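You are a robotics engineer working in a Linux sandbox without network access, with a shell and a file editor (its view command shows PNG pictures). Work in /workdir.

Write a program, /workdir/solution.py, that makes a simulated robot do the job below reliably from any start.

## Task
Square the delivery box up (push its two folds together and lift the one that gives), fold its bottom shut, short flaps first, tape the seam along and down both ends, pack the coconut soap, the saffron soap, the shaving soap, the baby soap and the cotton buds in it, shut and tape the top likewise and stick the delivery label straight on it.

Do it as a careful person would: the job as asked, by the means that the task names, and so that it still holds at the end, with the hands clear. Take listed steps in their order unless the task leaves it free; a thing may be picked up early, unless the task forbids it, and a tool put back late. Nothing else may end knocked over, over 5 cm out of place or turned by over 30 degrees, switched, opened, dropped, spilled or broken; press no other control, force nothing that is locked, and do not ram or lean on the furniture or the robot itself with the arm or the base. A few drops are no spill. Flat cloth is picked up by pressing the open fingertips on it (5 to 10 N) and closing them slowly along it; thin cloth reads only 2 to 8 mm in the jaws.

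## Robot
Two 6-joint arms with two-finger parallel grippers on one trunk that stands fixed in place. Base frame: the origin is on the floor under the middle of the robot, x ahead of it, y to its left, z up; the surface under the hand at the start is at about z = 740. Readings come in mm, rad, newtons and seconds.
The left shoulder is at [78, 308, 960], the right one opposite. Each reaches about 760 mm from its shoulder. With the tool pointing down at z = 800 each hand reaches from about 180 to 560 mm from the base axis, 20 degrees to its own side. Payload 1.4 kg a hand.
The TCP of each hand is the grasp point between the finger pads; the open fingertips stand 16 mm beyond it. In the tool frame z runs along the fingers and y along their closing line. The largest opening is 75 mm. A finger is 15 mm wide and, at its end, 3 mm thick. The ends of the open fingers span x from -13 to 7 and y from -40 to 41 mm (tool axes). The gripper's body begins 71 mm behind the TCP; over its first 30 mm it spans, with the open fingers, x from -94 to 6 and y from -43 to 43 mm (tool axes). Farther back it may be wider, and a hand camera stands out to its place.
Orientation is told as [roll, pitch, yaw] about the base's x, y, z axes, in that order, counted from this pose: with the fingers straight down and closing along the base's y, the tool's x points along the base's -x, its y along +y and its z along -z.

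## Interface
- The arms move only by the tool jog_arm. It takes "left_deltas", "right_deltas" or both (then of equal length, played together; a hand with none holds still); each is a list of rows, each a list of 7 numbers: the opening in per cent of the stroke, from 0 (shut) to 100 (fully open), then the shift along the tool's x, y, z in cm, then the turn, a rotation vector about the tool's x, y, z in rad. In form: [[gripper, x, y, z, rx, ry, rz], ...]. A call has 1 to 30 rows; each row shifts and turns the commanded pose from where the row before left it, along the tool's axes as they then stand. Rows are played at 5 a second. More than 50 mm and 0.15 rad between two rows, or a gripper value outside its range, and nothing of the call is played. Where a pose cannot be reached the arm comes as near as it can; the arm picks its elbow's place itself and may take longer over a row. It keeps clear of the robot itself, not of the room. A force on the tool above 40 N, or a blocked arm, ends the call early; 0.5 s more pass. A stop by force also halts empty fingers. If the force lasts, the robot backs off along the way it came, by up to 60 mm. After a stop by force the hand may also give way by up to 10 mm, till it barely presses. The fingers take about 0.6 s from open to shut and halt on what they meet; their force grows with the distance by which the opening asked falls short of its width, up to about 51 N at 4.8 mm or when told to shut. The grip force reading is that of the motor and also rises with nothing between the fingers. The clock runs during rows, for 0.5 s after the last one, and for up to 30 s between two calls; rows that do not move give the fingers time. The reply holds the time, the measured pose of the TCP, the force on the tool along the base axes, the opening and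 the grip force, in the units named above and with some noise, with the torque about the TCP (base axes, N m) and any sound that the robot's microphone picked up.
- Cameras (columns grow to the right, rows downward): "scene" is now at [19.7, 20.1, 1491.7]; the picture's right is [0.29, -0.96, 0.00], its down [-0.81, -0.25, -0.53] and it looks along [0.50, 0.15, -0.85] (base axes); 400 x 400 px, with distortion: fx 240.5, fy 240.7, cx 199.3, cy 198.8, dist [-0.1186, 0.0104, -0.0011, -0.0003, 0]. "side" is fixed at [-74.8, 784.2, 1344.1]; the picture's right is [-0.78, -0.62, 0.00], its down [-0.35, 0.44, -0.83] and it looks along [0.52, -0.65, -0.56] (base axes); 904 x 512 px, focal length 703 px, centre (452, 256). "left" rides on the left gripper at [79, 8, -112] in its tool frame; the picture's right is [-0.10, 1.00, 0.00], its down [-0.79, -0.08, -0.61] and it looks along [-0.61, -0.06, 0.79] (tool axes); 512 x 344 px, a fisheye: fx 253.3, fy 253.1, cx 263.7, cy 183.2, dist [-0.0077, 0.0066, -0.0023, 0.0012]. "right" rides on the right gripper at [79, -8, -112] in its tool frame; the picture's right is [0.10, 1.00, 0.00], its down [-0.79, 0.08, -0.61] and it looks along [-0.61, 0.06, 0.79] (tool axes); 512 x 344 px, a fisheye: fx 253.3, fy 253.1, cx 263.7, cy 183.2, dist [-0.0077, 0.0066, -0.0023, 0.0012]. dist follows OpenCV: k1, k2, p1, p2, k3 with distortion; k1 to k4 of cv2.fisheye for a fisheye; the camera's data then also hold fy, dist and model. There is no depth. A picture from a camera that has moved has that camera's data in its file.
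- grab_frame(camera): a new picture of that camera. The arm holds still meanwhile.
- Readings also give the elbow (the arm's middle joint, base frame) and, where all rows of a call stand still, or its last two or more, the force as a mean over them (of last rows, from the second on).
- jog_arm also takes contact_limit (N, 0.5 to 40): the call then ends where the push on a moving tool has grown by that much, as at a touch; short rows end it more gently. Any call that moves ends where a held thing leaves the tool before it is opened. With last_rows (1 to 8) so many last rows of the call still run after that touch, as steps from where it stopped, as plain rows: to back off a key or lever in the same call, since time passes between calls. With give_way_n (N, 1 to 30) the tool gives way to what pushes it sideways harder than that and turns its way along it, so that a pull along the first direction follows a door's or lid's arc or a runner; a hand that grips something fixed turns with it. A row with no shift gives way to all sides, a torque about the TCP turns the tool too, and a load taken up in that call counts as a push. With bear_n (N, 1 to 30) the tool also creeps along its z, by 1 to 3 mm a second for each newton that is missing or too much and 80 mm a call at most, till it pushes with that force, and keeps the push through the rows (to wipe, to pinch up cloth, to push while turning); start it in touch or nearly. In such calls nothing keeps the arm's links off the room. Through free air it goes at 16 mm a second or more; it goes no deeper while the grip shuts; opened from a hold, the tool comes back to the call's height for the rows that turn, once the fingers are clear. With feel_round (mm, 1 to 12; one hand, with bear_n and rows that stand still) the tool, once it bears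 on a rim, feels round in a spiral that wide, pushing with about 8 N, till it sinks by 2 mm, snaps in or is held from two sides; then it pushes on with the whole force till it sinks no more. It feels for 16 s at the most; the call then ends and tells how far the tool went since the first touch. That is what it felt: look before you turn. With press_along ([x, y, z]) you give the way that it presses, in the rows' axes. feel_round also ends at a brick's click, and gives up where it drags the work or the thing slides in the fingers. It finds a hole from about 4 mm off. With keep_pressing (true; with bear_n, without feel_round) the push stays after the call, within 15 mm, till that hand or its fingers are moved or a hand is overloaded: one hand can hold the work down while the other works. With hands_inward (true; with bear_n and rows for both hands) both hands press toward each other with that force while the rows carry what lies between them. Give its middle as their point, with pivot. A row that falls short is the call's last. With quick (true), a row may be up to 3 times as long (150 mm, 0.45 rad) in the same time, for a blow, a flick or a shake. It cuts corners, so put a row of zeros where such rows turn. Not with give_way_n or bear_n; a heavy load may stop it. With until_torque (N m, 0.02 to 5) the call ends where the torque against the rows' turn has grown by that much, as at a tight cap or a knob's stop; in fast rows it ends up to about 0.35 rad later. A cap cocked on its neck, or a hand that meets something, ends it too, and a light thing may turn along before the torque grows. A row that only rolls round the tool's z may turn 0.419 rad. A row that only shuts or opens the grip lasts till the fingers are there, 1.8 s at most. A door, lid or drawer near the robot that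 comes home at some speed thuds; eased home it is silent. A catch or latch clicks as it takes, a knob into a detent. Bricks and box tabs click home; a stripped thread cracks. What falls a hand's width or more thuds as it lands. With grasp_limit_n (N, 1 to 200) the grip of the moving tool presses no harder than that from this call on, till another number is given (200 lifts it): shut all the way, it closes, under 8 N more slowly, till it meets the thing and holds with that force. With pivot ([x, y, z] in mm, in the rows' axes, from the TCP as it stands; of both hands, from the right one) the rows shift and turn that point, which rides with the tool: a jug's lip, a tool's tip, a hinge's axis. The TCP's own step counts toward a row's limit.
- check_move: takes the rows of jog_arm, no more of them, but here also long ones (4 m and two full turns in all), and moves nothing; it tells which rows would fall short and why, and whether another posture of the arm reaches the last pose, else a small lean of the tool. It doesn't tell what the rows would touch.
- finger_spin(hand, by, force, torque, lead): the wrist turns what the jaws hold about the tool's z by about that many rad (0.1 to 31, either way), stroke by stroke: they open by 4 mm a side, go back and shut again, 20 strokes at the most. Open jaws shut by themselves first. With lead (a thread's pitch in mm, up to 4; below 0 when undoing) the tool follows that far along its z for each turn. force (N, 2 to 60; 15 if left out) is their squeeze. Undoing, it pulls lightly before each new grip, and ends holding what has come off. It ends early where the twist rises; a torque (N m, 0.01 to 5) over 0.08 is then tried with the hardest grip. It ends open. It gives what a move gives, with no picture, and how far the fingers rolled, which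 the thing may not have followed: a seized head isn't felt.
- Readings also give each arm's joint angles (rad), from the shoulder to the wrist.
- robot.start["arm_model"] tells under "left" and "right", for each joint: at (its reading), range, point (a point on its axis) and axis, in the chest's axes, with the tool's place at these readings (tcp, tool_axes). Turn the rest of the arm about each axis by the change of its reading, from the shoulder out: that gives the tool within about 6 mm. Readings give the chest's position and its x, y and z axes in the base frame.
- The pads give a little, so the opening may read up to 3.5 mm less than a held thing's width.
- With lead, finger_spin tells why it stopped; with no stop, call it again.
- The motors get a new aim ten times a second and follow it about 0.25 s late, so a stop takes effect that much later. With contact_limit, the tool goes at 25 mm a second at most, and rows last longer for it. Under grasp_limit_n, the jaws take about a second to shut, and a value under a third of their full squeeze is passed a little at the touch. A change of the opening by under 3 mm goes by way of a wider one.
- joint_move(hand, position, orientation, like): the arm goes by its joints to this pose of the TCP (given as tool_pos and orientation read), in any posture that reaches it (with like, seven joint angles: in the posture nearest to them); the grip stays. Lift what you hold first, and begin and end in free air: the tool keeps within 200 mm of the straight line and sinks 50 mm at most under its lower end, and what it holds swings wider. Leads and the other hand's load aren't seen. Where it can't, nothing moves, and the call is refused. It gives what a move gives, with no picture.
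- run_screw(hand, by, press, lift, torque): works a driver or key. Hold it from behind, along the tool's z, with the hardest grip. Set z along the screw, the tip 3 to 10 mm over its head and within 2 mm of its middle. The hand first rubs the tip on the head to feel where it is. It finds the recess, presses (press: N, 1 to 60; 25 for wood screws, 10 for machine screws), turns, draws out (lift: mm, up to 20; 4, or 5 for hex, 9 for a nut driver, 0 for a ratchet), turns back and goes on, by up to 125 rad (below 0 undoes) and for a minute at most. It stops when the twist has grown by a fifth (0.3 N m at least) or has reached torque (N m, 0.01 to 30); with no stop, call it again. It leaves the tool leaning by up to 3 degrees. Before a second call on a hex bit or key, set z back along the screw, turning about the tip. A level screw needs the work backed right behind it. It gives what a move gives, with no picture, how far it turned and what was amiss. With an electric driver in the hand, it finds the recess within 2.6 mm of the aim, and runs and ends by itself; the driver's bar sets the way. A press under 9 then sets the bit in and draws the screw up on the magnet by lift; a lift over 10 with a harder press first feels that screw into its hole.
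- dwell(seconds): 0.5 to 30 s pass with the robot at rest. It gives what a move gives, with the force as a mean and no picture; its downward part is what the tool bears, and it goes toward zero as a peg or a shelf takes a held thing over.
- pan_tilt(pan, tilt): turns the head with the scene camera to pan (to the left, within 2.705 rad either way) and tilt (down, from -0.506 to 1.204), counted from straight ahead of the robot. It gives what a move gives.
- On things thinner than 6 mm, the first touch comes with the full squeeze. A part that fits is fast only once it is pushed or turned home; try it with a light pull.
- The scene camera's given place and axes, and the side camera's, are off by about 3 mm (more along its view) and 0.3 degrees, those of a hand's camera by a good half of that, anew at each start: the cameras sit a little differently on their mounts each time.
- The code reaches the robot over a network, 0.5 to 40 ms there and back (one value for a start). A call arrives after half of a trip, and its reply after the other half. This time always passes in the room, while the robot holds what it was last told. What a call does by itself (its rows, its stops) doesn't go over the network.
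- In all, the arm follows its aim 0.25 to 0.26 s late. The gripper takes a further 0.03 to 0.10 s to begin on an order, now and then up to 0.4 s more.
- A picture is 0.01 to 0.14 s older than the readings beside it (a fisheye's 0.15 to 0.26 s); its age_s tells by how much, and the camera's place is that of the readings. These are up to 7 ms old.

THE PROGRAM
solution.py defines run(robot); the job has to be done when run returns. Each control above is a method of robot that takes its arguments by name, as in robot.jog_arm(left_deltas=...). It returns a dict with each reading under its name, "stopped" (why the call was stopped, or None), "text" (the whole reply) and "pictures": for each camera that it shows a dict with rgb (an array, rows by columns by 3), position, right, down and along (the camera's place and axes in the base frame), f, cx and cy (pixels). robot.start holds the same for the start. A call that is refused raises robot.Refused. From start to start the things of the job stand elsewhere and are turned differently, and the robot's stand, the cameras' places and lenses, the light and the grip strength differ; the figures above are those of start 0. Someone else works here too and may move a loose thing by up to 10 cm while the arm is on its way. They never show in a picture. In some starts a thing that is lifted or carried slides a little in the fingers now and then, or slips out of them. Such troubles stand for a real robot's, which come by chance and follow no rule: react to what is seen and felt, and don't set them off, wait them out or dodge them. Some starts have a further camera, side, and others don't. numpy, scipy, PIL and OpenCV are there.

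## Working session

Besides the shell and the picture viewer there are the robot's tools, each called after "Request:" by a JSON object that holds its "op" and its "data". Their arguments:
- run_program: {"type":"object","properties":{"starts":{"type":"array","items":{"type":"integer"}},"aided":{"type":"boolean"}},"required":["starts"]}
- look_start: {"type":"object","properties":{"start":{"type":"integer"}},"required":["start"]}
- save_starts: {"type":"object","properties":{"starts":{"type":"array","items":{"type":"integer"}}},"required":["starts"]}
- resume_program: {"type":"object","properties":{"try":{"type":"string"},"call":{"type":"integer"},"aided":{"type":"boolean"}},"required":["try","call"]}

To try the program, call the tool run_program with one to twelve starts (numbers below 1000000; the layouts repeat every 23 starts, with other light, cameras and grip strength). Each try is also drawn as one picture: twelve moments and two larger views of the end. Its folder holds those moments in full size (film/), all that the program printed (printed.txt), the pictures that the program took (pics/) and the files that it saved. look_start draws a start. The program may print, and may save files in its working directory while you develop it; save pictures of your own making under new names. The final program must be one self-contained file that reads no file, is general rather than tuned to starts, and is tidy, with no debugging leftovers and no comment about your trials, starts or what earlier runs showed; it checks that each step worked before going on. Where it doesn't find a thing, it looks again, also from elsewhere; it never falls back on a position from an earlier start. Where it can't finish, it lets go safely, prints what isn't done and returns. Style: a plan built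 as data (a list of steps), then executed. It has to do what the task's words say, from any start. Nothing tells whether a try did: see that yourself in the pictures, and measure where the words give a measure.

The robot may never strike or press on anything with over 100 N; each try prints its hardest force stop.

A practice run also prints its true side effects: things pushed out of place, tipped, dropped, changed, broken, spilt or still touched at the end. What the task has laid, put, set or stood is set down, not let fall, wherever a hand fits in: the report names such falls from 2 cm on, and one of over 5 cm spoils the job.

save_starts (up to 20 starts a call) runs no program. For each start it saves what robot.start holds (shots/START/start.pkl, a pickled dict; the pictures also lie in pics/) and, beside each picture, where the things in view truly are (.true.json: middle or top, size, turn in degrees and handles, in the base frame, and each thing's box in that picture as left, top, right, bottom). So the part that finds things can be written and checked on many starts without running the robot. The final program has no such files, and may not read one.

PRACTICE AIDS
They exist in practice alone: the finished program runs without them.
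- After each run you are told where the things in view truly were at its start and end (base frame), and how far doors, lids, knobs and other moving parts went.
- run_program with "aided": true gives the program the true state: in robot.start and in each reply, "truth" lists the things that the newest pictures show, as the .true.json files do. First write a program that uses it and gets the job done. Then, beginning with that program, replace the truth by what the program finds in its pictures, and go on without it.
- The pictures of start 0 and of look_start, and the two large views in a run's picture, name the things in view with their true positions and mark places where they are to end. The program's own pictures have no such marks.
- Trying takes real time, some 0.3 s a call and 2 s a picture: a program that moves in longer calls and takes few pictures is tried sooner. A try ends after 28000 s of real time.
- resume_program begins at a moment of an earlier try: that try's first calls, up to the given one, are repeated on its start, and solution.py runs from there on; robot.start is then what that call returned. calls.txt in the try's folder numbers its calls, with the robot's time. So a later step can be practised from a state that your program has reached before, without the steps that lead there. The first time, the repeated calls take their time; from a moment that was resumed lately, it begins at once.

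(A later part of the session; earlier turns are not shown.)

```bash
cd /workdir; cat src/e_sight.py src/f_things.py
```

```text
from d_rig import *

# ----------------------------------------------------------------------------------------------
# Finding shapes in pictures
# ----------------------------------------------------------------------------------------------

# Ranges of warmth, greenness and lightness (logarithmic), counted from the bench's own colour.
COLOURS = {
    "bench": ((-0.07, 0.065), (-0.04, 0.04), (-0.85, 0.4)),
    "card": ((0.42, 1.5), (-0.03, 0.22), (-1.5, 0.5)),
    "white": ((0.13, 0.42), (-0.045, 0.05), (-0.35, 1.2)),
    "paper": ((0.1, 0.42), (-0.045, 0.05), (0.05, 1.2)),
    "red": ((0.55, 2.0), (-0.8, -0.1), (-1.5, 0.4)),
    "charcoal": ((0.055, 0.28), (-0.045, 0.045), (-1.7, -0.27)),
    "slate": ((0.0, 0.2), (-0.05, 0.03), (-2.2, -0.33)),
    "blue": ((-0.5, -0.075), (-0.04, 0.07), (-0.9, 0.7)),
    "green": ((-0.12, 0.4), (0.17, 0.7), (-1.2, 0.4)),
}
SOFT_EDGE = vec(0.05, 0.03, 0.14)
CAMERA_MOUNT = {hand: pose((79, 8 * s, -112), tool_axes((-0.61, -0.06 * s, 0.79), (-0.79, -0.08 * s, -0.61)))
                for hand, s in SIDE.items()}


class Sight(View):
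    """A view with its colours, and with the parts that the robot itself hides."""

    def __init__(self, data, rig, camera, bench=None):
        super().__init__(data)
        self.camera, self.likenesses = camera, {}
        if camera in SIDE:
            arm = rig.arms[camera]
            self.angles, self.mount = arm.posture() - arm.zeros, inv(arm.reading) @ self.pose
            self.pose = arm.tool() @ self.mount @ arm.camera_seat
        self.grid = np.dstack(np.meshgrid(np.arange(1.5, self.width, 4), np.arange(1.5, self.height, 4)))
        eye, rays = self.pose[:3, 3], self.rays(self.grid)
        hidden = np.isfinite(ray_depths(FIXED["trunk"], eye, rays))
        for hand, arm in rig.arms.items():
            centres, radii = arm.body(arm.posture(), arm.gap, bare=True)
            ways = centres[0] - eye
            square = (ways ** 2).sum(1) - (radii + (2 if hand == camera else 8)) ** 2
            seen = np.linalg.norm(ways, axis=1) > 55
            hidden |= (rays @ ways[seen].T > np.sqrt(square[seen])).any(-1)
        self.hidden = self._full_size(hidden)
        light = np.log(cv2.GaussianBlur(self.rgb.astype(np.float32), (0, 0), 0.8) + 10)
        red, green, blue = light[..., 0], light[..., 1], light[..., 2]
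        tints = np.dstack([red - blue, green - (red + blue) / 2, light.mean(2)])
        ahead = np.abs(self.on_level(self.grid, TABLE)[..., :2] - (520, 100)) < (330, 520)
        self.bench = self._bench_colour(sample(tints, self.grid)[ahead.all(-1) & self.usable(self.grid)], bench)
        self.tints = tints - self.bench.astype(np.float32)

    @staticmethod
    def _bench_colour(tints, known):
        """The commonest colour among the bluest pixels, or near the colour known from before."""
        colour = np.median(tints[tints[:, 0] <= np.percentile(tints[:, 0], 20)], 0) if known is None else known
        for _ in range(4):
            near = (np.abs(tints - colour) < (0.1, 0.06, 0.45)).all(1)
            if near.sum() > 150:
                colour = np.median(tints[near], 0)
        return colour

    def _full_size(self, coarse):
        return cv2.resize(coarse.astype(np.float32), (self.width, self.height)) > 0.1

    def covered(self, blocks):
        return self._full_size(np.isfinite(ray_depths(blocks, self.pose[:3, 3], self.rays(self.grid))))

    def likeness(self, colour):
        """How much each pixel looks like the colour, from 0 to 1."""
        if colour not in self.likenesses:
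            low, high = np.transpose(COLOURS[colour])
            depth = np.minimum(self.tints - low, high - self.tints) / SOFT_EDGE
            self.likenesses[colour] = np.clip(depth.min(-1) + 0.5, 0, 1).astype(np.float32)
        return self.likenesses[colour]

    def edges(self, outline, colour, reach):
        """Keeps the outline's points that have an edge of the colour within reach, and moves them onto it."""
        steps = np.arange(-reach - 3, reach + 3.01, 0.25)
        pixels = outline.pixels[:, None] + steps[:, None] * outline.normals[:, None]
        slope = ndimage.gaussian_filter1d(sample(self.rgb.astype(np.float32), pixels), 3, axis=1, order=1)
        like = ndimage.uniform_filter1d(sample(self.likeness(colour), pixels), 7, axis=1)
        usable = self.usable(pixels)
        strength = (np.linalg.norm(slope[:, 12:-12], axis=-1) * (like[:, 2:-22] - 0.7 * like[:, 22:-2])
                    * usable[:, :-24] * usable[:, 24:])
        best = strength.argmax(1)
        outline.pixels = pixels[np.arange(len(best)), best + 12]
        return outline.keep((strength.max(1, initial=0) > 0.6) & (best > 0) & (best < strength.shape[1] - 1))


def settle(views, shape, values, spread, colour, screens=(), reaches=(6, 3, 2), cameras=None):
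    """The values that lay the shape's outline on the edges seen, and the share of the outline that lies on one."""
    start = values = np.array(values, float)
    for reach in reaches:
        for view, T in zip(views, cameras(values) if cameras else ()):
            view.pose = T
        outlines = [Outline(view, shape(values), screens) for view in views]
        total = sum(outline.outer.sum() for outline in outlines)
        outlines = [view.edges(o.keep(o.outer), colour, reach) for view, o in zip(views, outlines)]

        def misses(scaled):
            trial = start + scaled * spread
            blocks, poses = shape(trial), cameras(trial) if cameras else [view.pose for view in views]
            return np.concatenate([((view.pixels(apply(inv(T), o.points(blocks))) - o.pixels) * o.normals).sum(1)
                                   for view, T, o in zip(views, poses, outlines)])

        scaled = robust_fit(misses, (values - start) / spread, reach / 4)
        values = start + scaled * spread
    for view, T in zip(views, cameras(values) if cameras else ()):
        view.pose = T
    return values, (np.abs(misses(scaled)) < 1.5).sum() / max(total, 12)


def robust_fit(misses, scaled, scale, rounds=3):
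    """Least squares that heed far misses little and keep the scaled values near zero."""
    for _ in range(rounds):
        now = misses(scaled)
        slopes = np.column_stack([(misses(scaled + 1e-3 * step) - now) / 1e-3 for step in np.eye(len(scaled))])
        change = np.zeros(len(scaled))
        for width in (4, 2, 1, 1, 1):
            weighted = slopes.T / (1 + ((now + slopes @ change) / (width * scale)) ** 2)
            change = -np.linalg.solve(weighted @ slopes + np.eye(len(scaled)), weighted @ now + scaled)
        scaled = scaled + change
    return scaled


def contrast(views, blocks, colour, screens=(), shifts=np.zeros((1, 3))):
    """For each shift of the shape, how much more of the colour lies just inside its outline than just outside."""
    total, count = np.zeros(len(shifts)), np.zeros(len(shifts))
    for view in views:
        outline = Outline(view, blocks, screens, 10.0)
        outline.keep(outline.outer)
        points = outline.points(blocks)
        pixels = view.project(points + shifts[:, None])
        width = np.maximum(5 * view.focal[0] / np.linalg.norm(points - view.pose[:3, 3], axis=1), 2)[:, None]
        inside, outside = pixels - width * outline.normals, pixels + width * outline.normals
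        seen, like = view.usable(inside) & view.usable(outside), view.likeness(colour)
        total += ((sample(like, inside) - 0.7 * sample(like, outside)) * seen).sum(1)
        count += seen.sum(1)
    return total / (np.maximum(count, 0.6 * count.max()) + 3)


def search(views, shape, seeds, colour, screens=(), within=18, step=6):
    """The best of the seeds (x, y and further values of the shape) when each may shift within so many mm."""
    offsets = np.arange(-within, within + 1, step)
    shifts = np.array([(x, y, 0) for x in offsets for y in offsets], float)
    best = -np.inf, None
    for seed in seeds:
        scores = contrast(views, shape(seed), colour, screens, shifts)
        if scores.max() > best[0]:
            best = scores.max(), np.r_[seed[:2] + shifts[scores.argmax(), :2], seed[2:]]
    return best


CELL = 5.0
FLOOR = np.dstack(np.meshgrid(np.arange(80, 1000, CELL), np.arange(-650, 800, CELL), [TABLE], indexing="ij"))


def patches(views, colour, height, size, count):
    """The places on the bench where the views agree most that a patch of the colour lies at this height."""
    total, seen = np.zeros(FLOOR.shape[:2]), 0.3
    for view in views:
        pixels = view.project(FLOOR + Z * height)
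        usable = view.usable(pixels)
        total, seen = total + sample(view.likeness(colour), pixels) * usable, seen + usable
    share = (total / seen) ** 2
    share = ndimage.gaussian_filter(share, size / 3 / CELL) - 0.7 * ndimage.gaussian_filter(share, size / CELL)
    peaks = share == ndimage.maximum_filter(share, int(size / CELL) | 1)
    return FLOOR[peaks][np.argsort(-share[peaks])[:count], :2]


def swing_onto(view, blocks, colour):
    """Points of the outline and the pixels where they show, for a camera that may be turned by some degrees."""
    outline = Outline(view, blocks, spacing=14.0)
    outline.keep(outline.outer)
    angles = np.arange(-7, 7.1, 0.8) * DEG
    swings = Rotation.from_rotvec([(a, b, c) for a in angles for b in angles for c in angles[1::3]]).as_matrix()
    like = cv2.GaussianBlur(view.likeness(colour), (0, 0), 2)
    inside, outside = (sample(like, view.pixels(view.local_rays(outline.pixels + out * outline.normals) @ swings))
                       for out in (-4, 4))
    return outline.points(blocks), view.pixels(view.local_rays(outline.pixels) @ swings[(inside - outside).sum(1).argmax()])


def calibrate(arm, views, blocks):
    """Finds the arm's joint zeros, its stand and its camera's seat from that camera's views of the flat box."""
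    usual = np.r_[vec(0, 1.3, -0.45, 0, 0, 0) * DEG, 0, 0, 0, 0, -DEG, np.zeros(6)]
    spread = np.r_[vec(0.6, 0.5, 0.5, 3, 2, 4) * DEG, 12, 8, 4, vec(0.4, 0.4) * DEG, 1, 1, 2, np.full(3, 0.2 * DEG)] / 3
    base = pose(arm_base(arm.hand))

    def cameras(values):
        arm.zeros, arm.stand = values[:6], base @ pose(values[6:9], rot((*values[9:11], 0), 1)) @ inv(base)
        arm.camera_seat = pose(values[11:14], rot(values[14:], 1))
        return [arm.pose_for(view.angles + arm.zeros) @ view.mount @ arm.camera_seat for view in views]

    rough = [swing_onto(view, blocks, "card") for view in views]

    def misses(scaled):
        return np.concatenate([(view.pixels(apply(inv(T), points)) - pixels).ravel() / 50
                               for view, T, (points, pixels) in zip(views, cameras(usual + scaled * spread), rough)])

    values = usual + robust_fit(misses, np.zeros(len(usual)), 0.1) * spread
    return settle(views, lambda _: blocks, values, spread, "card", reaches=(14, 9, 6, 4, 3, 2.5), cameras=cameras)[1]
from e_sight import *

# ----------------------------------------------------------------------------------------------
# The things of the job, and the bench round them
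# ----------------------------------------------------------------------------------------------

HERE = np.eye(4)
LYING = pose((0, 0, 6.3), np.column_stack([-Y, Z, -X]))
GOODS = {
    "coconut soap": ("white", (76, 30, 52)),
    "saffron soap": ("red", (76, 30, 52)),
    "shaving soap": ("charcoal", (56, 34, 40)),
    "baby soap": ("blue", (70, 28, 48)),
    "cotton buds": ("green", (80, 36, 44)),
}
LABEL = [block(HERE, (-45, -29, -0.1), (45, 29, 0.1))]
LABEL_ON_FEEDER = pose((0, 0, 75))
GUN_LYING = pose((0, 0, 29))
GUN_HANDLE = block(HERE, (-153, -29, -15), (-16, -6, 15))
GUN_RED = [GUN_HANDLE] + disc(pose((38, 8, 0)), 36, 24, 25)
GUN_SOLID = [GUN_HANDLE, block(HERE, (-18, -50, -29), (94, 63, 29)), block(HERE, (94, -63, -29), (154, 20, 29))]


class Kind:
    """A thing that stands on the bench: what shows of it in its colour, and what it fills."""

    def __init__(self, colour, seen, yaws, solid=None, patch=None, size=None):
        self.colour, self.seen, self.yaws, self.solid = colour, seen, yaws, solid or seen
        self.patch = seen[0][0][:3, 3] if patch is None else vec(*patch)
        self.size = size or seen[0][1][:2].sum()

    def shape(self, values):
        return placed(flat_pose(*values), self.seen)

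    def refine(self, views, T, screens=(), reaches=(6, 3, 2)):
        """The pose near T that fits the views, and how well it does (0 to 1)."""
        start = (*T[:2, 3], heading(T[:3, 0]))
        values, share = settle(views, self.shape, start, vec(10, 10, 0.2), self.colour, screens, reaches)
        return flat_pose(*values), (share + contrast(views, self.shape(values), self.colour, screens)[0]) / 2

    def find(self, views, screens=(), count=4):
        results = []
        for place in patches(views, self.colour, self.patch[2], self.size, count):
            point = vec(*place, TABLE + self.patch[2])
            seeing = sorted((view for view in views if view.usable(view.project(point))),
                            key=lambda view: np.linalg.norm(view.pose[:3, 3] - point))[:4] or views[:1]
            seeds = [np.r_[place - (rot(Z, yaw * DEG) @ self.patch)[:2], yaw * DEG] for yaw in self.yaws]
            _, values = search(seeing[:2], self.shape, seeds, self.colour, screens, 6 * max(3, round(self.size / 28)))
            results.append(self.refine(seeing, flat_pose(*values), screens))
        return max(results, key=lambda result: result[1])


def packet(colour, size):
    return Kind(colour, [(pose((0, 0, size[2] / 2)), vec(*size) / 2)], range(0, 180, 15))


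BOARD_FACE = block(pose(R=rot(Y, 31 * DEG)), (0, -210, 0), (3, 210, 300))
FEEDER = [block(HERE, (-12, -60, 0), (97, 60, 75)), block(HERE, (-21, -50, 69), (-12, 50, 75))]
KINDS = {
    "box": Kind("card", list(carton(LYING, FLAT).values()), range(-42, 43, 6),
                [block(HERE, (-122, -171, 0), (122, 171, 13))], (0, 0, 10), 200),
    "board": Kind("white", [BOARD_FACE], range(-10, 11, 5), [BOARD_FACE, block(HERE, (15, -210, 0), (170, 210, 6))], size=420),
    "feeder": Kind("slate", FEEDER[:1], range(-36, 37, 9), FEEDER + placed(LABEL_ON_FEEDER, LABEL), size=150),
    "gun": Kind("red", placed(GUN_LYING, GUN_RED), range(-130, -20, 6), placed(GUN_LYING, GUN_SOLID), (-10, 0, 45), 180),
    **{name: packet(*looks) for name, looks in GOODS.items()},
}


class Ground:
    """The bench's extent, and the distance to whatever stands on it besides the known things."""

    def __init__(self, views, known):
        heights = np.arange(0, TALLEST + 10, 10.0)
        bare, covered = np.zeros(FLOOR.shape[:2], bool), np.zeros(FLOOR.shape[:2], bool)
        clear = []
        for view in views:
            bench = ndimage.binary_opening(view.likeness("bench") > 0.5, np.ones((3, 3)))
            things = view.covered([(T, half + 7) for T, half in known])
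            clear.append((bench | things).astype(np.float32))
            pixels = view.project(FLOOR)
            seen = view.usable(pixels) & (np.linalg.norm(FLOOR - view.pose[:3, 3], axis=-1) < 2.4 * (view.pose[2, 3] - TABLE))
            bare |= seen & (sample(bench.astype(np.float32), pixels) > 0.9)
            covered |= seen & (sample(clear[-1], pixels) < 0.5)
        labels, _ = ndimage.label(ndimage.binary_opening(bare, np.ones((3, 3))) | (block_distance(known, FLOOR) < 12))
        cells = FLOOR[bare & (labels == np.bincount(labels[bare & (labels > 0)]).argmax())][:, :2]
        frame = flat_pose(0, 0, wrap(cv2.minAreaRect(cells.astype(np.float32))[2] * DEG, math.pi / 2))
        low, high = np.percentile(cells @ frame[:2, :2], (0.3, 99.7), axis=0)
        self.bench = block(frame, (*low, -500), (*high, 500))
        self.beyond = [block(frame, (low[0], low[1] - 900, 0), (high[0], low[1] - 25, 50)),
                       block(frame, (high[0] + 10, -1500, 0), (high[0] + 300, 1500, 900))]
        covered &= ~bare & (block_distance([self.bench], FLOOR) < -14) & (block_distance(known, FLOOR) > 8)
        covered = ndimage.binary_opening(covered, np.ones((2, 2)))
        columns = FLOOR[covered][:, None] + heights[:, None] * Z
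        empty = np.zeros(columns.shape[:2], bool)
        for view, image in zip(views, clear):
            pixels, ways = view.project(columns), columns - view.pose[:3, 3]
            far = np.linalg.norm(ways, axis=-1)
            empty |= (view.usable(pixels) & (sample(image, pixels) > 0.9)
                      & (ray_depths(known, view.pose[:3, 3], ways / far[..., None]) > far))
        self.top = np.full(FLOOR.shape[:2], -1.0)
        self.top[covered] = np.where(empty.any(1), heights[empty.argmax(1)] + 10, TALLEST)
        filled = ndimage.maximum_filter(self.top, 2)[::2, ::2, None] >= np.arange(0, 320, 10.0)
        self.distances = np.minimum(10 * ndimage.distance_transform_edt(~filled), 500) - 5

    def clutter(self, points):
        index = np.moveaxis(points - FLOOR[0, 0], -1, 0) / 10
        return ndimage.map_coordinates(self.distances, index, order=1, mode="nearest")

    def inside(self, points):
        return -block_distance([self.bench], points)
```

```bash
cd /workdir; cat dev/y.py
```

```text
"""experiments on top of Rig"""
import sys; sys.path.insert(0,'/workdir/dev')
import x as OLD
from x import pickle,os,glob,json,boxstate,load_view,mont,rectify,grid,layout_blocks,PARK
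from d_rig import *
class XRig(Rig):
    n=0
    def call(s,control,**kw):
        r=Rig.call(s,control,**kw); s.n+=1
        if 't' in r: s.t=r['t']; s.last={k:v for k,v in r.items() if k not in('pictures','truth')}
        for t in r.get('truth',[]): s.truth[t['name']]=t
        odd=[l for l in r['text'].split('\n') if not l.startswith(('t:','left_','right_','chest','head','taken','stops so far')) and 'joints allow' not in l]
        if odd or r['stopped']: print('!',s.n,control,r['stopped'] or odd)
        return r
    def look(s,c): return View(s.call('grab_frame',camera=c)['pictures'][c])
    def save(s,name,**kw):
        d=dict(s.__dict__); d.pop('robot'); d['kw']=kw
        pickle.dump(d,open(f'/workdir/dev/ck_{name}.pkl','wb')); print('CK',name,os.path.basename(os.getcwd()),s.n)
def begin(robot,ck=None,lay=4):
    g=XRig(robot); g.truth={}; OLD.cal4()
    d=pickle.load(open(f'/workdir/dev/ck_{ck}.pkl','rb')) if ck else {}
    if 'arms' in d:
        g.__dict__.update(d)
        if 't' in robot.start:
            for a in g.arms.values(): a.read(robot.start)
        return g
    g.things['stuff']=layout_blocks(pickle.load(open('/workdir/dev/layouts.pkl','rb'))[lay])[2:]+[block(np.eye(4),(690,0,740),(900,500,1010))]
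    for h,a in g.arms.items():
        a.zeros,a.stand=OLD.CAL[h]
        if d: a.command=d['cmd'][h]; a.opening=d['grip'][h]*.75; g.n=d['n']
        a.aim=Aim(a.tool())
    return g
def state(g,cams=('side',),say=True):
    s=OLD.state(g,cams,say)
    if s:
        g.fl={**getattr(g,'fl',{}),**s[2]}; g.things['box']=list(carton(s[0],s[1],g.fl).values()); g.B=s[0]; g.corner=s[1]
    return s
def tips(g): print('   ',*[f'{h} {a.tip().round(1)} {a.push().round(1)}' for h,a in g.arms.items()])
def quarter(g,T,xy,hx,hz,off=(0,0),f=4,p0={'left':70,'right':60},de=55,cams=('side',)):
    c=T[:3,3].copy(); yaw=heading(T[:3,1])-np.pi/2
    def W(h,d,out,f,lift=0):
        s=SIDE[h]; u=d/90; z=740+hx*np.sin(d*DEG)+hz*np.cos(d*DEG)+lift
        B=flat_pose(*(c[:2]*(1-u)+vec(*xy)*u),yaw*(1-u),z)@pose(R=rot(Y,d*DEG))
        return tip_at(apply(B,vec(off[0],s*(73.6+out+4),off[1])),B[:3,:3]@rot(Y,-p0[h]*DEG)@rot(X,-s*de*DEG)@aimed(0,0,-90*DEG),-s*B[:3,1]*f)
    for a in g.arms.values(): a.opening=75
    g.travel(**{h:W(h,0,20,0,10) for h in SIDE})
    g.follow(6,**{h:[W(h,0,0,0),W(h,0,0,f)] for h in SIDE}); state(g,cams); tips(g)
    g.follow(10,**{h:[W(h,d,0,f,10) for d in range(0,46,5)] for h in SIDE}); state(g,cams); tips(g)
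    g.follow(10,**{h:[W(h,d,0,f,10) for d in range(50,91,5)]+[W(h,90,0,f,0)] for h in SIDE}); state(g,cams); tips(g)
    g.follow(6,**{h:[W(h,90,0,0),W(h,90,25,0,10)] for h in SIDE}); return state(g,cams)
def upright(g):
    """level frame at the table under the box's middle, x ahead; and hinge height of the short flaps"""
    B=g.B; return flat_pose(*B[:2,3],wrap(heading(B[:3,0]),np.pi),B[2,3])
def short_way(F,e,R,thetas,dy=0):
    W=[]
    for th in thetas:
        r=np.interp(th,[0,90,140],[50,42,36]); t=th*DEG
        W.append(tip_at(apply(F,[e*(101.8-r*np.sin(t)+5*np.cos(t)),dy,47+r*np.cos(t)+4*np.sin(t)]),R))
    return W
def plan_short(g,F,corner,top=135):
    C=carton(F,corner,{('front',1):-10*DEG,('back',1):-10*DEG}); blocks=g.blocks(['box'])+[b for k,b in C.items() if k in ('front','back','left','right',('front',1),('back',1))]
    res=[]
    for e in (1,-1):
        def P(v): return {h:(e*SIDE[h],aimed(-SIDE[h]*p[0]*DEG,p[1]*DEG,SIDE[h]*p[2]*DEG),SIDE[h]*p[3]) for h,p in zip(SIDE,(v[:4],v[4:]))}
        def score(v,floor):
            s=99;B=[]
            for h,p in P(v).items():
                W=short_way(F,p[0],p[1],(-30,45,90,top),p[2]); s=min(s,g.ease(h,W,blocks,0,floor=floor))
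                if s<=floor: return s
                B.append(g.arms[h].body(np.array([g.arms[h].posture_for(w.pose)[0] for w in W]),0))
            return min(s,min((cdist(p,q)-B[0][1][:,None]-B[1][1]).min() for p,q in zip(B[0][0],B[1][0]))-20)
        s,v=best_choice(score,(0,0,-150,-35)*2,(150,55,150,35)*2,tries=900); print(e,round(s),v.round(0),end=' | '); res.append((s,P(v)))
    print(); return max(res,key=lambda r:r[0])[1]
class Fake:
    start=pickle.load(open('/workdir/shots/4/start.pkl','rb'))
LAY=pickle.load(open('/workdir/dev/layouts.pkl','rb'))
SPIRAL=[(-22,75,0,0),(-6,60,0,0),(8,51,1,1),(20,42,1.5,2),(30,30,1.5,3),(37,15,0.5,3.5),(38,0,0,3.5),(36,-20,0,3),(34,-42,0,3)]
def spiral(F,e,R,dy=0,S=SPIRAL): return [tip_at(apply(F,[e*(101.8-u),dy,47+w]),R,F[:3,:3]@vec(-e*fx,0,-fz)) for u,w,fx,fz in S]
def plan_one(g,F,e):
    C=carton(F,g.corner); blocks=g.blocks(['box'])+[b for k,b in C.items() if k in ('front','back',('front',1),('back',1))]
    res=[]
    for h in SIDE:
        o=g.other(h); bes=o.body(o.posture())
        R=lambda p:aimed(-SIDE[h]*p[0]*DEG,p[1]*DEG,SIDE[h]*p[2]*DEG)
        def score(p,floor):
            W=spiral(F,e,R(p)); s=g.ease(h,W[::4],blocks,0,bes,floor)
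            return s if s<floor else min(s,15+g.ease(h,W[-1:],[C['left'],C['right']],0))
        s,v=best_choice(score,(0,0,-150),(150,55,150),tries=250); print(h,e,round(s),v.round(0),end=' | '); res.append((s,h,R(v)))
    print(); return max(res,key=lambda r:r[0])[1:]
def arcway(F,e,R,thetas,f=4.5,dy=0,r=59):
    n=F[:3,:3]@vec(-e,0,-1); cs=[R@vec(a,b,0) for a in (-7,7) for b in (-3,3)]; W=[]
    for th in thetas:
        t=th*DEG; nn=F[:3,:3]@vec(-e*np.cos(t),0,-np.sin(t)); c=max(cs,key=lambda c:c@n); c=c-F[:3,1]*(c@F[:3,1])
        off=1.8+max(0,11.5*np.sin(30*DEG-t)); u,w=r*np.sin(t)-off*np.cos(t),r*np.cos(t)+off*np.sin(t)
        W.append(tip_at(apply(F,[e*(101.8-u),dy,47+w])-c,R,-Z*f))
    return W
def foldway(F,e,R,thetas,dy=0,r=52):
    n=F[:3,:3]@vec(-e,0,-1); c=max([R@vec(a,b,0) for a in (-7,7) for b in (-3,3)],key=lambda c:c@n); c=c-F[:3,1]*(c@F[:3,1]); W=[]
    for th in thetas:
        t=th*DEG; rr=np.interp(th,[0,60,90,135],[r+4,r,r-8,r]); u,w=rr*np.sin(t)-1.8*np.cos(t),rr*np.cos(t)+1.8*np.sin(t)
        W.append(tip_at(apply(F,[e*(101.8-u),dy,47+w])-c,R,F[:3,:3]@vec(-e*np.cos(t),0,-np.sin(t))*np.interp(th,[0,35],[0,2.4])))
    return W
def plan_held(g,F,e,mode='pinch',tries=500):
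    C=carton(F); others=g.blocks(['box']); res=[]
    for h in SIDE:
        o=g.other(h).hand; s=SIDE[o]; side='back' if s>0 else 'front'
        R=lambda p:rot(X,-SIDE[h]*p[0]*DEG)@rot(Y,-p[1]*DEG)@aimed(0,0,SIDE[h]*p[2]*DEG)
        def H(p):
            if mode=='pinch': return F@pose((0,s*71.8,50.6),rot(X,-s*0*DEG))@pose((p[4],0,58),rot(Y,-p[5]*DEG)@aimed(0,0))
            return tip_at(apply(F,(-e*112,s*p[7],30)),rot(X,-s*p[4]*DEG)@rot(Y,-p[5]*DEG)@aimed(0,0,s*p[6]*DEG)).pose
        def score(p,floor):
            if mode=='pinch': v=g.ease(o,[H(p)],others,0,None,floor,list(C.values()))
            else: v=min(g.ease(o,[H(p)],others,0,None,floor),30+3*g.ease(o,[H(p)],list(C.values()),0,None,floor))
            if v<=floor: return v
            W=foldway(F,e,R(p),(-25,45,90,135),p[3]*SIDE[h]); bes=g.arms[o].body(g.arms[o].posture_for(H(p))[0],0)
            v=min(v,g.ease(h,W,others,0,bes,floor))
            if v<=floor: return v
            return min(v,18+g.ease(h,W,[C['front',1],C['back',1],C['left'],C['right']],0))
        lo,hi=((-85,-20),(85,80)) if mode=='pinch' else ((0,-30,-120,-10),(80,80,120,10))
        sc,v=best_choice(score,(-20,-20,-120,-20)+lo,(40,60,120,20)+hi,tries=tries); print(h,e,round(sc),v.round(0),end=' | '); res.append((sc,h,R(v),v[3]*SIDE[h],H(v)))
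    print(); return max(res,key=lambda r:r[0])[1:]
def foldway(F,e,R,thetas,dy=0,r=54,give=7):
    n=F[:3,:3]@vec(-e,0,-1); c=max([R@vec(a,b,0) for a in (-7,7) for b in (-3,3)],key=lambda c:c@n); c=c-F[:3,1]*(c@F[:3,1]); W=[]
    for th in thetas:
        t=th*DEG; f=np.interp(th,[0,15],[0,3.0]); u,w=r*np.sin(t)-1.8*np.cos(t)+give*f*np.cos(t)*(1 if th<90 else .5),r*np.cos(t)+1.8*np.sin(t)
        W.append(tip_at(apply(F,[e*(101.8-u),dy,47+w])-c,R,F[:3,:3]@vec(-e*np.cos(t),0,-np.sin(t))*f))
    return W
def plan_held(g,F,e,tries=500,hands=SIDE):
    C=carton(F); others=g.blocks(['box']); res=[]
    for h in hands:
        o=g.other(h).hand; s=SIDE[o]; side='back' if s>0 else 'front'
        R=lambda p:rot(X,-SIDE[h]*p[0]*DEG)@rot(Y,-p[1]*DEG)@aimed(0,0,SIDE[h]*p[2]*DEG)
        H=lambda p:F@pose((p[4],s*71.8,50.6+58),rot(Y,-p[5]*DEG)@aimed(0,0))
        def score(p,floor):
            v=g.ease(o,[H(p)],others,50,None,floor,list(C.values()))
            if v<=floor: return v
            v=min(v,10+g.ease(o,[H(p)],[C['left',1],C['right',1]],50))
            if v<=floor: return v
            W=foldway(F,e,R(p),(-25,45,90,135),p[3]*SIDE[h]); bes=g.arms[o].body(g.arms[o].posture_for(H(p))[0],0)
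            v=min(v,g.ease(h,W,others,0,bes,floor))
            if v<=floor: return v
            return min(v,18+g.ease(h,W,[C['front',1],C['back',1],C['left'],C['right']],0))
        sc,v=best_choice(score,(-20,-20,-120,-20,-85,-20),(40,60,120,20,85,80),tries=tries); print(h,e,round(sc),v.round(0),end=' | '); res.append((sc,h,R(v),v[3]*SIDE[h],H(v)))
    print(); return max(res,key=lambda r:r[0])[1:]
def pairway(F,h,thetas,half=71.8,hz=50.6,lean=35,pitch=20,roll=0,f=3.5,r=50,dx=0):
    s=SIDE[h]; R=F[:3,:3]@rot(X,-s*lean*DEG)@rot(Y,-pitch*DEG)@aimed(0,0,s*roll*DEG); W=[]
    for th in thetas:
        ff=f
        if isinstance(th,tuple): th,ff=th
        t=th*DEG; n=F[:3,:3]@vec(0,-s*np.cos(t),-np.sin(t)); c=max([R@vec(a,b,0) for a in (-7,7) for b in (-3,3)],key=lambda c:c@n)@n
        W.append(tip_at(apply(F,[dx,s*(half-r*np.sin(t)),hz+r*np.cos(t)])-n*(c+1.8),R,n*np.interp(th,[0,15],[0,ff])))
    return W
def pair_aim(F,h,R,th,f,half=71.8,hz=50.6,r=56,dx=0):
    s=SIDE[h]; t=th*DEG; n=F[:3,:3]@vec(0,-s*np.cos(t),-np.sin(t)); c=max([R@vec(a,b,0) for a in (-7,7) for b in (-3,3)],key=lambda c:c@n)@n
    return tip_at(apply(F,[dx,s*(half-r*np.sin(t)),hz+r*np.cos(t)])-n*(c+1.8),R,n*f),n
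def pair_fold(g,F,R,thetas,f0=0,say=True,**kw):
    f={h:f0 for h in R}
    for th in thetas:
        A={h:pair_aim(F,h,R[h],th,f[h],**kw) for h in R}
        g.follow(6,**{h:A[h][0] for h in R})
        for h in R: f[h]=max(0,g.arms[h].push()@A[h][1])
        if say: print('    ',th,*[f"{(g.arms[h].tip()-apply(A[h][0].pose,TIP)).round()} {g.arms[h].push().round(1)} f={f[h]:.1f}" for h in R])
def pair_R(F,lean=35,pitch=20,roll=0): return {h:F[:3,:3]@rot(X,-s*lean*DEG)@rot(Y,-pitch*DEG)@aimed(0,0,s*roll*DEG) for h,s in SIDE.items()}
FB=hand_balls(0)[:2*len(FINGER_BALLS)]
def faim(H,R,th,r,f=0):
    t=th*DEG; n=H[:3,:3]@vec(np.cos(t),0,-np.sin(t)); a=H[:3,:3]@vec(np.sin(t),0,np.cos(t))
    c=(FB[:,:3]-TIP)@R.T; on=(c@a+r<FLAP+3); d=(c@n+FB[:,3])[on].max()
    return tip_at(H[:3,3]+a*r-n*(d+1.8),R,n*f),d,n
def hinges(F,kind):
    half,hz,base=(101.8,47,0) if kind=='short' else (71.8,50.6,np.pi/2)
    return dict(zip(SIDE,sorted([F@pose(R=rot(Z,base+k*np.pi))@pose((-half,0,hz)) for k in (0,1)],key=lambda H:-H[1,3])))
def fR(H,h,p,th,top):
    u=np.interp(th,(-20,45,90,top+1),(0,.5,.85,1)); sg=SIDE[h]
    return H[:3,:3]@rot(Y,-(p[0]+u*(p[2]-p[0]))*DEG)@rot(X,sg*(p[1]+u*(p[3]-p[1]))*DEG)@aimed(0,0,sg*p[4]*DEG)
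def plan_pair(g,F,kind,top,tries=1200):
    C=carton(F); fixed=g.blocks(['box']); Hs=hinges(F,kind); side=[C['front',1],C['back',1]] if kind=='short' else []
    def score(v,floor):
        s=99;B=[]
        for h,p in zip(SIDE,(v[:5],v[5:])):
            W=[]
            for th in (-20,45,90,top):
                T,d,n=faim(Hs[h],fR(Hs[h],h,p,th,top),th,52); W.append(T.pose); s=min(s,2*(19-d))
            s=min(s,g.ease(h,W,fixed,0,floor=floor))
            if s<=floor: return s
            if side: s=min(s,8+g.ease(h,W,side,0))
            if s<=floor: return s
            B.append(g.arms[h].body(np.array([g.arms[h].posture_for(w)[0] for w in W]),0))
        return min(s,min((cdist(p,q)-B[0][1][:,None]-B[1][1]).min() for p,q in zip(B[0][0],B[1][0]))-12)
    s,v=best_choice(score,(0,-20,-10,-20,-170)*2,(50,60,40,50,170)*2,tries=tries,enough=22); print(kind,round(s),v.round(0))
    P=dict(zip(SIDE,(v[:5],v[5:])))
    return lambda h,th,f=0,r=52:faim(Hs[h],fR(Hs[h],h,P[h],th,top),th,r,f)
def servo(g,W,thetas,f0=0,fmax=99,say=True):
    f={h:f0 for h in SIDE}
    for th in thetas:
        A={h:W(h,th,f[h]) for h in SIDE}
        g.follow(6,**{h:A[h][0] for h in SIDE})
        for h in SIDE: f[h]=min(fmax,max(0,g.arms[h].push()@A[h][2]))
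        if say: print('    ',th,*[f"{(g.arms[h].tip()-apply(A[h][0].pose,TIP)).round()} {g.arms[h].push().round(1)} f={f[h]:.1f}" for h in SIDE])
def yawto(g,psi,xy=None):
    F=upright(g); p0=heading(F[:3,0]); xy=F[:2,3] if xy is None else vec(*xy)
    def W(h,u,out,f):
        s=SIDE[h]; B=flat_pose(*(F[:2,3]*(1-u)+xy*u),p0*(1-u)+psi*DEG*u,F[2,3])
        return tip_at(apply(B,(0,s*(77+out),0)),rot(X,-s*55*DEG)@rot(Y,-25*DEG)@aimed(0,0),-s*B[:3,1]*f)
    g.travel(**{h:W(h,0,20,0) for h in SIDE})
    g.follow(6,**{h:[W(h,0,0,0)]+[W(h,u,0,3) for u in np.linspace(0,1,8)]+[W(h,1,0,0),W(h,1,20,0)] for h in SIDE})
def carry(g,B0,B1,half,f=7,wall=73.6,span=(60,25),tries=600,cams=()):
    """B: frame at the box's middle, y across the gripped walls"""
    fixed=g.blocks(['box']); corners=np.array([(a,b,c) for a in(-1,1) for b in (-1,1) for c in (-1,1)])*half
    def at(u,lift):
        B=blend(B0,B1,u); return shifted(B,Z*(TABLE+lift-apply(B,corners)[:,2].min()))
    def W(v,h,B,out=0,f=0):
        s=SIDE[h]; p=v[2:5] if s>0 else v[5:]
        R=rot(Y,-p[0]*DEG)@rot(X,-s*p[1]*DEG)@aimed(0,0,np.sign(p[2])*90*DEG)
        return tip_at(apply(B,vec(v[0],s*(wall+out+7*np.cos(p[1]*DEG)),v[1])),B[:3,:3]@R,-s*B[:3,1]*f)
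    Bs=[at(u,0) for u in (0,1,.5)]
    def score(v,floor):
        s=99;Q=[]
        for h in SIDE:
            w=[W(v,h,B) for B in Bs]; s=min(s,g.ease(h,w,fixed,75,floor=floor))
            if s<=floor: return s
            for B,a in zip(Bs,w): s=min(s,g.ease(h,[a],fixed[:1],75,touched=[(B,vec(*half))]))
        return s
    s,v=best_choice(score,(-span[0],-span[1])+(-20,35,-1)*2,span+(110,70,1)*2,tries=tries,enough=25); print('carry',round(s),v.round(0))
    for a in g.arms.values(): a.opening=75
    g.travel(**{h:W(v,h,at(0,5),20) for h in SIDE})
    g.follow(6,**{h:[W(v,h,at(0,0)),W(v,h,at(0,0),0,f)] for h in SIDE})
    g.follow(12,**{h:[W(v,h,at(u,10),0,f) for u in np.linspace(0,1,13)] for h in SIDE})
    g.follow(6,**{h:[W(v,h,at(1,0),0,f),W(v,h,at(1,0)),W(v,h,at(1,5),20)] for h in SIDE})
def pinch_carry(g,F0,F1,ks=(1,3)):
    fixed=g.blocks(['box']); res=[]
    for h in SIDE:
        for k,(half,hz) in enumerate(((101.8,47),(71.8,50.6))*2):
            for flip in (90,-90)*(k in ks):
                G=lambda p:pose(R=rot(Z,k*np.pi/2))@pose((-half,p[0],hz+58),rot(X,p[1]*DEG)@aimed(0,0,flip*DEG))
                def score(p,floor): return g.ease(h,[shifted(blend(F0,F1,u),Z*z)@G(p) for u,z in((0,35),(1,35),(.5,12))],fixed,50,floor=floor)
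                s,v=best_choice(score,(-25,-60),(25,60),tries=40); res.append((s,h,G(v),k,v))
    s,h,G,k,v=max(res,key=lambda r:r[0]); print('pinch',round(s),h,k,v)
    g.arms[h].opening=50; g.travel(**{h:shifted(F0@G,Z*35)}); g.follow(**{h:F0@G}); g.grip(**{h:0})
    g.follow(12,0.07,**{h:[shifted(blend(F0,F1,u),Z*14)@G for u in np.linspace(0,1,10)]+[F1@G]}); g.grip(**{h:40}); g.follow(**{h:shifted(F1@G,Z*35)})
    g.things['box']=list(carton(F1).values()); g.travel(**{h:PARK[h]})
def plan_open(g,F,kind,top,gap=50):
    Hs=hinges(F,kind); fixed=g.blocks(['box'])
    def W(h,th,f=0,r=52): return faim(Hs[h],Hs[h][:3,:3]@rot(Y,-np.interp(th,(0,90,top+1),(60,45,36))*DEG)@aimed(0,0),th,r,f)
    print('open',[round(g.ease(h,[W(h,t)[0]],fixed,gap)) for h in SIDE for t in (-20,45,90,top)])
    return W
def state(g,cams=('side',),say=True):
    s=OLD.state(g,cams,say)
    if not s and 'delivery box' in g.truth:
        t=g.truth['delivery box']; B=flat_pose(*t['centre'][:2],t['yaw']*DEG,t['centre'][2])@pose((0,71.8,0))
        s=(B,g.corner,{(n.split()[2],1 if 'bottom' in n else -1):o['now']*DEG for n,o in g.truth.items() if n.endswith('flap')}); print('few',B[:3,3],t['yaw'],{k:v/DEG for k,v in s[2].items()})
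    if s:
        g.fl={**getattr(g,'fl',{}),**s[2]}; g.things['box']=list(carton(s[0],s[1],g.fl).values()); g.B=s[0]; g.corner=s[1]
    return s
GG=OLD.GG; ROLLER=vec(141,-50,0)
GUNB=np.vstack([beads((-140,-17.5,0,17),(-35,-17.5,0,17),5),[(38+27*np.cos(a),8+27*np.sin(a),0,31) for a in np.arange(6)*np.pi/3],(100,-32,0,28),beads((134,-42,-14,17),(134,-42,14,17),3)])
RAT=apply(inv(GG),ROLLER)
def take_gun(g,lay=4):
    l=LAY[lay]; G=flat_pose(*l['gun'][:2],l['gun'][2]*DEG,769); T=G@GG@pose(R=rot(X,18*DEG)); a=g.arms['right']
    a.opening=45; g.travel(right=T@pose((0,0,-60))); g.follow(right=T); g.grip(right=0); print('gun gap',a.gap)
    a.carry(3.86,(81,-21,-3),np.c_[apply(inv(GG),GUNB[:,:3]),GUNB[:,3]]); g.things['stuff']=g.things['stuff'][:1]+g.things['stuff'][3:]
    g.follow(right=shifted(T,vec(-40,0,90))); g.gunT=T
def gaim(F,x,z,pitch,push=(0,0,0),y=0): return Aim(F@OLD.gunat((x,y,z),pitch),F[:3,:3]@vec(*push),RAT)
def tape_point(s,out=0):
    """s: way along the tape from the middle of the top (negative: far); gives roller centre, inward normal"""
    a=abs(s); r=12.5; e=-np.sign(s) or 1
    if a<=103.6: p,t=vec(a,52.4),0
    elif a<=123.6: p,t=vec(103.6,52.4),(a-103.6)/20*np.pi/2
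    else: p,t=vec(103.6,52.4-(a-123.6)),np.pi/2
    n=vec(np.sin(t),np.cos(t)); p=p+n*(r+out)
    return e*p[0],p[1],-vec(e*n[0],0,n[1])
def taim(F,s,pitch,f=0,out=0,pull=0):
    x,z,n=tape_point(s,out); return gaim(F,x,z,pitch,n*f+np.cross(Y,n)*pull)
def roller(g,F): a=g.arms['right']; print('    roller',apply(inv(F)@a.tool(),RAT).round(1),a.push(RAT).round(1),'left',apply(inv(F),g.arms['left'].tip()).round(1),g.arms['left'].push().round(1))
def plan_hold(g,F,ways,xr=(-80,-30)):
    r=g.arms['right']; bes=r.body(np.array([r.posture_for(w.pose)[0] for w in ways]),25); bes=(bes[0],np.tile(bes[1],len(ways))); fixed=g.blocks(['box'])
    H=lambda p,z=0,f=(0,0,0):tip_at(apply(F,(p[0],0,52.4+z+7*np.sin(p[2]*DEG))),F[:3,:3]@aimed(p[1]*DEG,p[2]*DEG),F[:3,:3]@vec(*f))
    s,v=best_choice(lambda p,fl:g.ease('left',[H(p),H(p,60)],fixed,60,bes,fl),(xr[0],-50,20),(xr[1],10,70),tries=120); print('hold',round(s),v.round())
    return lambda *a:H(v,*a)
class Dry:
    """kinematic stand-in: goes where it is told"""
    def __init__(s,ck):
        d=pickle.load(open(f'/workdir/dev/ck_{ck}.pkl','rb')); s.T={h:a.command for h,a in d['arms'].items()}; s.gap={h:a.opening for h,a in d['arms'].items()}; s.t=0; s.start=s.reply(); XRig.save=lambda *a,**k:None
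    def reply(s):
        r=dict(t=s.t,stopped=None,text='t:')
        for h,T in s.T.items():
            r[h+'_tool_pos']=T[:3,3]; r[h+'_orientation']=Rotation.from_matrix(T[:3,:3]@np.diag([-1.,1,-1])).as_euler('xyz'); r[h+'_finger_gap']=s.gap[h]; r[h+'_finger_force']=0; r[h+'_joint angles']=joints_as_reading(h,inverse(h,T)[0])
        return r
    def jog_arm(s,**k):
        for h in SIDE:
            for row in k.get(h+'_deltas',[]): s.T[h]=s.T[h]@pose(vec(*row[1:4])*10,rot(row[4:],1)); s.gap[h]=row[0]*.75
        return s.reply()
    def dwell(s,seconds): return s.reply()
    def grab_frame(s,camera): return dict(stopped=None,text='t:',pictures={camera:Fake.start['pictures']['scene']})
CAMT=OLD.CAMT
def view_pose(g,h,target,az,el,dist,tries=200):
    o=g.other(h); bes=o.body(o.posture()); fixed=g.blocks()
    def P(v):
        d=level(v[0]*DEG)*np.cos(v[1]*DEG)+Z*np.sin(v[1]*DEG)
        return pose(target+d*v[2],tool_axes(-d,-Z)@rot(Z,v[3]*DEG)@rot(X,v[4]*DEG)@rot(Y,v[5]*DEG))@inv(CAMT[h])
    s,v=best_choice(lambda v,fl:g.ease(h,[P(v)],fixed,None,bes,fl),(az[0],el[0],dist[0],-120,-20,-25),(az[1],el[1],dist[1],120,0,25),tries=tries,enough=30); print('view',round(s),v.round())
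    return P(v)
def slide(g,h,aims,F=None,most=12,gain=1.0):
    a=g.arms[h]
    for A in aims:
        f=a.push(A.at)
        if A.push.any(): n=unit(A.push); f=f-n*(f@n)
        f=f*min(gain,most/max(1e-6,np.linalg.norm(f)))
        g.follow(6,**{h:Aim(A.pose,A.push+f,A.at)})
        if F is not None: print('    want',apply(inv(F)@A.pose,A.at).round(),'is',apply(inv(F)@a.tool(),A.at).round(1),(a.push(A.at)@F[:3,:3]).round(1))
def roll(g,F,aims,hold=None,most=12,gain=1.0):
    a=g.arms['right']; l=g.arms['left']
    for A in aims:
        f=a.push(A.at)
        if A.push.any(): n=unit(A.push); f=f-n*(f@n)
        f=A.push+f*min(gain,most/max(1e-6,np.linalg.norm(f)))
        w=dict(right=Aim(A.pose,f,A.at))
        if hold is not None: w['left']=Aim(hold.pose,hold.push-f*(1,1,0))
        g.follow(6,**w)
        print('    want',apply(inv(F)@A.pose,A.at).round(),'is',apply(inv(F)@a.tool(),A.at).round(),(a.push(A.at)@F[:3,:3]).round(1),*([] if hold is None else ['L',apply(inv(F),l.tip()).round(),(l.push()@F[:3,:3]).round()]))
def plan_hold2(g,F,ways):
    r=g.arms['right']; bes=r.body(np.array([r.posture_for(w.pose)[0] for w in ways]),25); bes=(bes[0],np.tile(bes[1],len(ways))); fixed=g.blocks(['box'])
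    H=lambda p,z=0,f=(0,0,0):tip_at(apply(F,(p[0],p[3],52.4+z+7*np.sin(p[2]*DEG))),F[:3,:3]@aimed(p[1]*DEG,p[2]*DEG,p[4]*DEG),F[:3,:3]@vec(*f))
    s,v=best_choice(lambda p,fl:g.ease('left',[H(p),H(p,40)],fixed,0,bes,fl),(0,-110,10,0,-90),(70,10,50,30,90),tries=300); print('hold',round(s),v.round())
    return lambda *a:H(v,*a)
def plan_hook(g,F,ways,tries=400,say=True):
    r=g.arms['right']; bes=r.body(np.array([r.posture_for(w.pose)[0] for w in ways]),25); bes=(bes[0],np.tile(bes[1],len(ways))); fixed=g.blocks(['box'])
    HB=hand_balls(0)
    def H(p,out=0,f=0):
        R=aimed(p[0]*DEG,p[1]*DEG,p[2]*DEG); c=(HB[:,:3]-TIP)@R.T+(0,8,30); on=(c[:,2]-HB[:,3]<58)&(c[:,1]-HB[:,3]<80); d=(HB[:,3]-c[:,0])[on]
        return tip_at(apply(F,(103.6+out+d.max(),8,30)),F[:3,:3]@R,-F[:3,0]*f),d.max()-(HB[:,3]-c[:,0])[HB[:,2]>0].max()
    def score(p,fl):
        A,bad=H(p); return min(g.ease('left',[A,H(p,15)[0]],fixed,0,bes,fl),60-20*bad)
    s,v=best_choice(score,(-150,0,-170),(-40,70,170),tries=tries)
    if say: print('hook',round(s),v.round())
    return (lambda *a:H(v,*a)[0]),s
FLANK=vec(7,0,-8)
def plan_edge(g,F,ways,tries=300,say=True):
    r=g.arms['right']; bes=r.body(np.array([r.posture_for(w.pose)[0] for w in ways]),25); bes=(bes[0],np.tile(bes[1],len(ways))); fixed=g.blocks(['box']); box=[(F,vec(103,73,52))]
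    def H(p,out=0,f=0):
        R=F[:3,:3]@rot(Y,-p[0]*DEG); n=R@-X
        return Aim(pose(apply(F,(101,4,50))-n*out,R@rot(X,-p[1]*DEG)@aimed(0,0,p[2]*DEG))@pose(-FLANK),n*f/np.cos(p[0]*DEG),FLANK)
    s,v=best_choice(lambda p,fl:g.ease('left',[H(p),H(p,20)],fixed,0,bes,fl,box),(15,-10,-30),(45,55,30),tries=tries)
    if say: print('edge',round(s),v.round())
    return (lambda *a:H(v,*a)),s
def roll(g,F,aims,hold=None):
    a=g.arms['right']; l=g.arms['left']
    for A in aims:
        w=dict(right=A)
        if hold is not None: w['left']=hold(abs(A.push@F[:3,0]))
        g.feel(**w)
        print('  ',apply(inv(F)@A.pose,A.at).round(),apply(inv(F)@a.tool(),A.at).round(),(a.push(A.at,unit(A.push) if A.push.any() else None)@F[:3,:3]).round(1),*([] if hold is None else ['L',apply(inv(F)@l.tool(),w['left'].at).round(),(l.push(w['left'].at)@F[:3,:3]).round()]))
def flaps(g,cams=('side','scene')):
    s=OLD.state(g,cams)
    if not s: print({n[13:]:(o.get('now'),o['centre']) for n,o in g.truth.items() if n.startswith('delivery box') and 'centre' in o})
    return s
def plan_trap(g,F,top=70,tries=500,say=True):
    fixed=g.blocks(['box']); res=[]
    for h in SIDE:
      o=g.other(h).hand
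      for k in (0,1):
        H=F@pose(R=rot(Z,np.pi/2+k*np.pi))@pose((-71.8,0,50.6)); e=np.sign(H[:3,1]@(arm_base(h)-F[:3,3]))
        opp=[block(H,(141,-100,-100),(146,100,71)),block(H,(0,-103,-100),(143,103,-2))]
        A=lambda p,th:H@pose(R=rot(Y,th*DEG))@pose((0,e*88,58),rot(X,-e*p[0]*DEG)@aimed(0,0,np.sign(p[1])*90*DEG))
        B=lambda p,z=0,f=0:tip_at(apply(H,(143.6-p[3],0,z+7*np.sin(p[2]*DEG)-2)),H[:3,:3]@aimed(np.pi,p[2]*DEG),-Z*f)
        def score(p,fl):
            s=g.ease(o,[B(p),B(p,25)],fixed,75,floor=fl)
            if s<=fl: return s
            s=min(s,15+g.ease(o,[B(p)],opp[:1],75))
            bes=g.arms[o].body(g.arms[o].posture_for(B(p).pose)[0],75)
            return min(s,g.ease(h,[A(p,t) for t in (0,top/2,top)],fixed,30,bes,fl,opp))
        s,v=best_choice(score,(30,-1,10,35),(90,1,35,62),tries=tries)
        if say: print('trap',h,k,round(s),v.round(1))
        res.append((s,h,o,[A(v,t) for t in range(0,top+1,5)],[B(v,30),B(v,-4,8)],H))
    return max(res,key=lambda r:r[0])
def plan_label(g,L,D,tries=300,say=True):
    """L, D: label's middle on the feeder and on the box (x away from the overhang)"""
    fixed=g.blocks(['box','stuff']); st=g.things['stuff']; res=[]
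    for h in SIDE:
      for roll in (90,-90):
        G=lambda p:pose((-38,-np.clip(p[0]/60,-1,1)*17,0),aimed(p[0]*DEG,p[1]*DEG,roll*DEG))@pose((0,0,-9))
        def score(p,fl):
            s=g.ease(h,[L@G(p)],fixed+g.things['box'],24,None,fl,st)
            if s<=fl: return s
            return min(s,g.ease(h,[shifted(D@G(p),Z*6)],fixed+st,10,None,fl,g.things['box']))
        s,v=best_choice(score,(-90,50),(90,75),tries=tries)
        if say: print('label',h,roll,round(s),v.round())
        res.append((s,h,G(v)))
    return max(res,key=lambda r:r[0])
def feeder_blocks(L): return [block(L,(-12,-60,-75),(97,60,0)),block(L,(-21,-50,-6),(-12,50,0))]
def labelG(p,roll): return pose((-37,-np.clip(p[0]/60,-1,1)*22,0),rot(Y,p[2]*DEG)@aimed(p[0]*DEG,p[1]*DEG,roll*DEG))@pose((0,0,-9))
def plan_label(g,L,tries=300):
    fixed=g.blocks(['box','stuff']); st=feeder_blocks(L); res=[]
    for h in SIDE:
      for roll in (90,-90):
        def score(p,fl):
            T=L@labelG(p,roll); s=min(30*abs(T[2,1])-5,g.ease(h,[T],fixed,16,None,fl))
            return s if s<=fl else min(s,3*g.ease(h,[T],st,16))
        s,v=best_choice(score,(-140,20,-30),(140,85,70),tries=tries); res.append((round(s),h,roll,v.round()))
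    return sorted(res,key=lambda r:-r[0])
```

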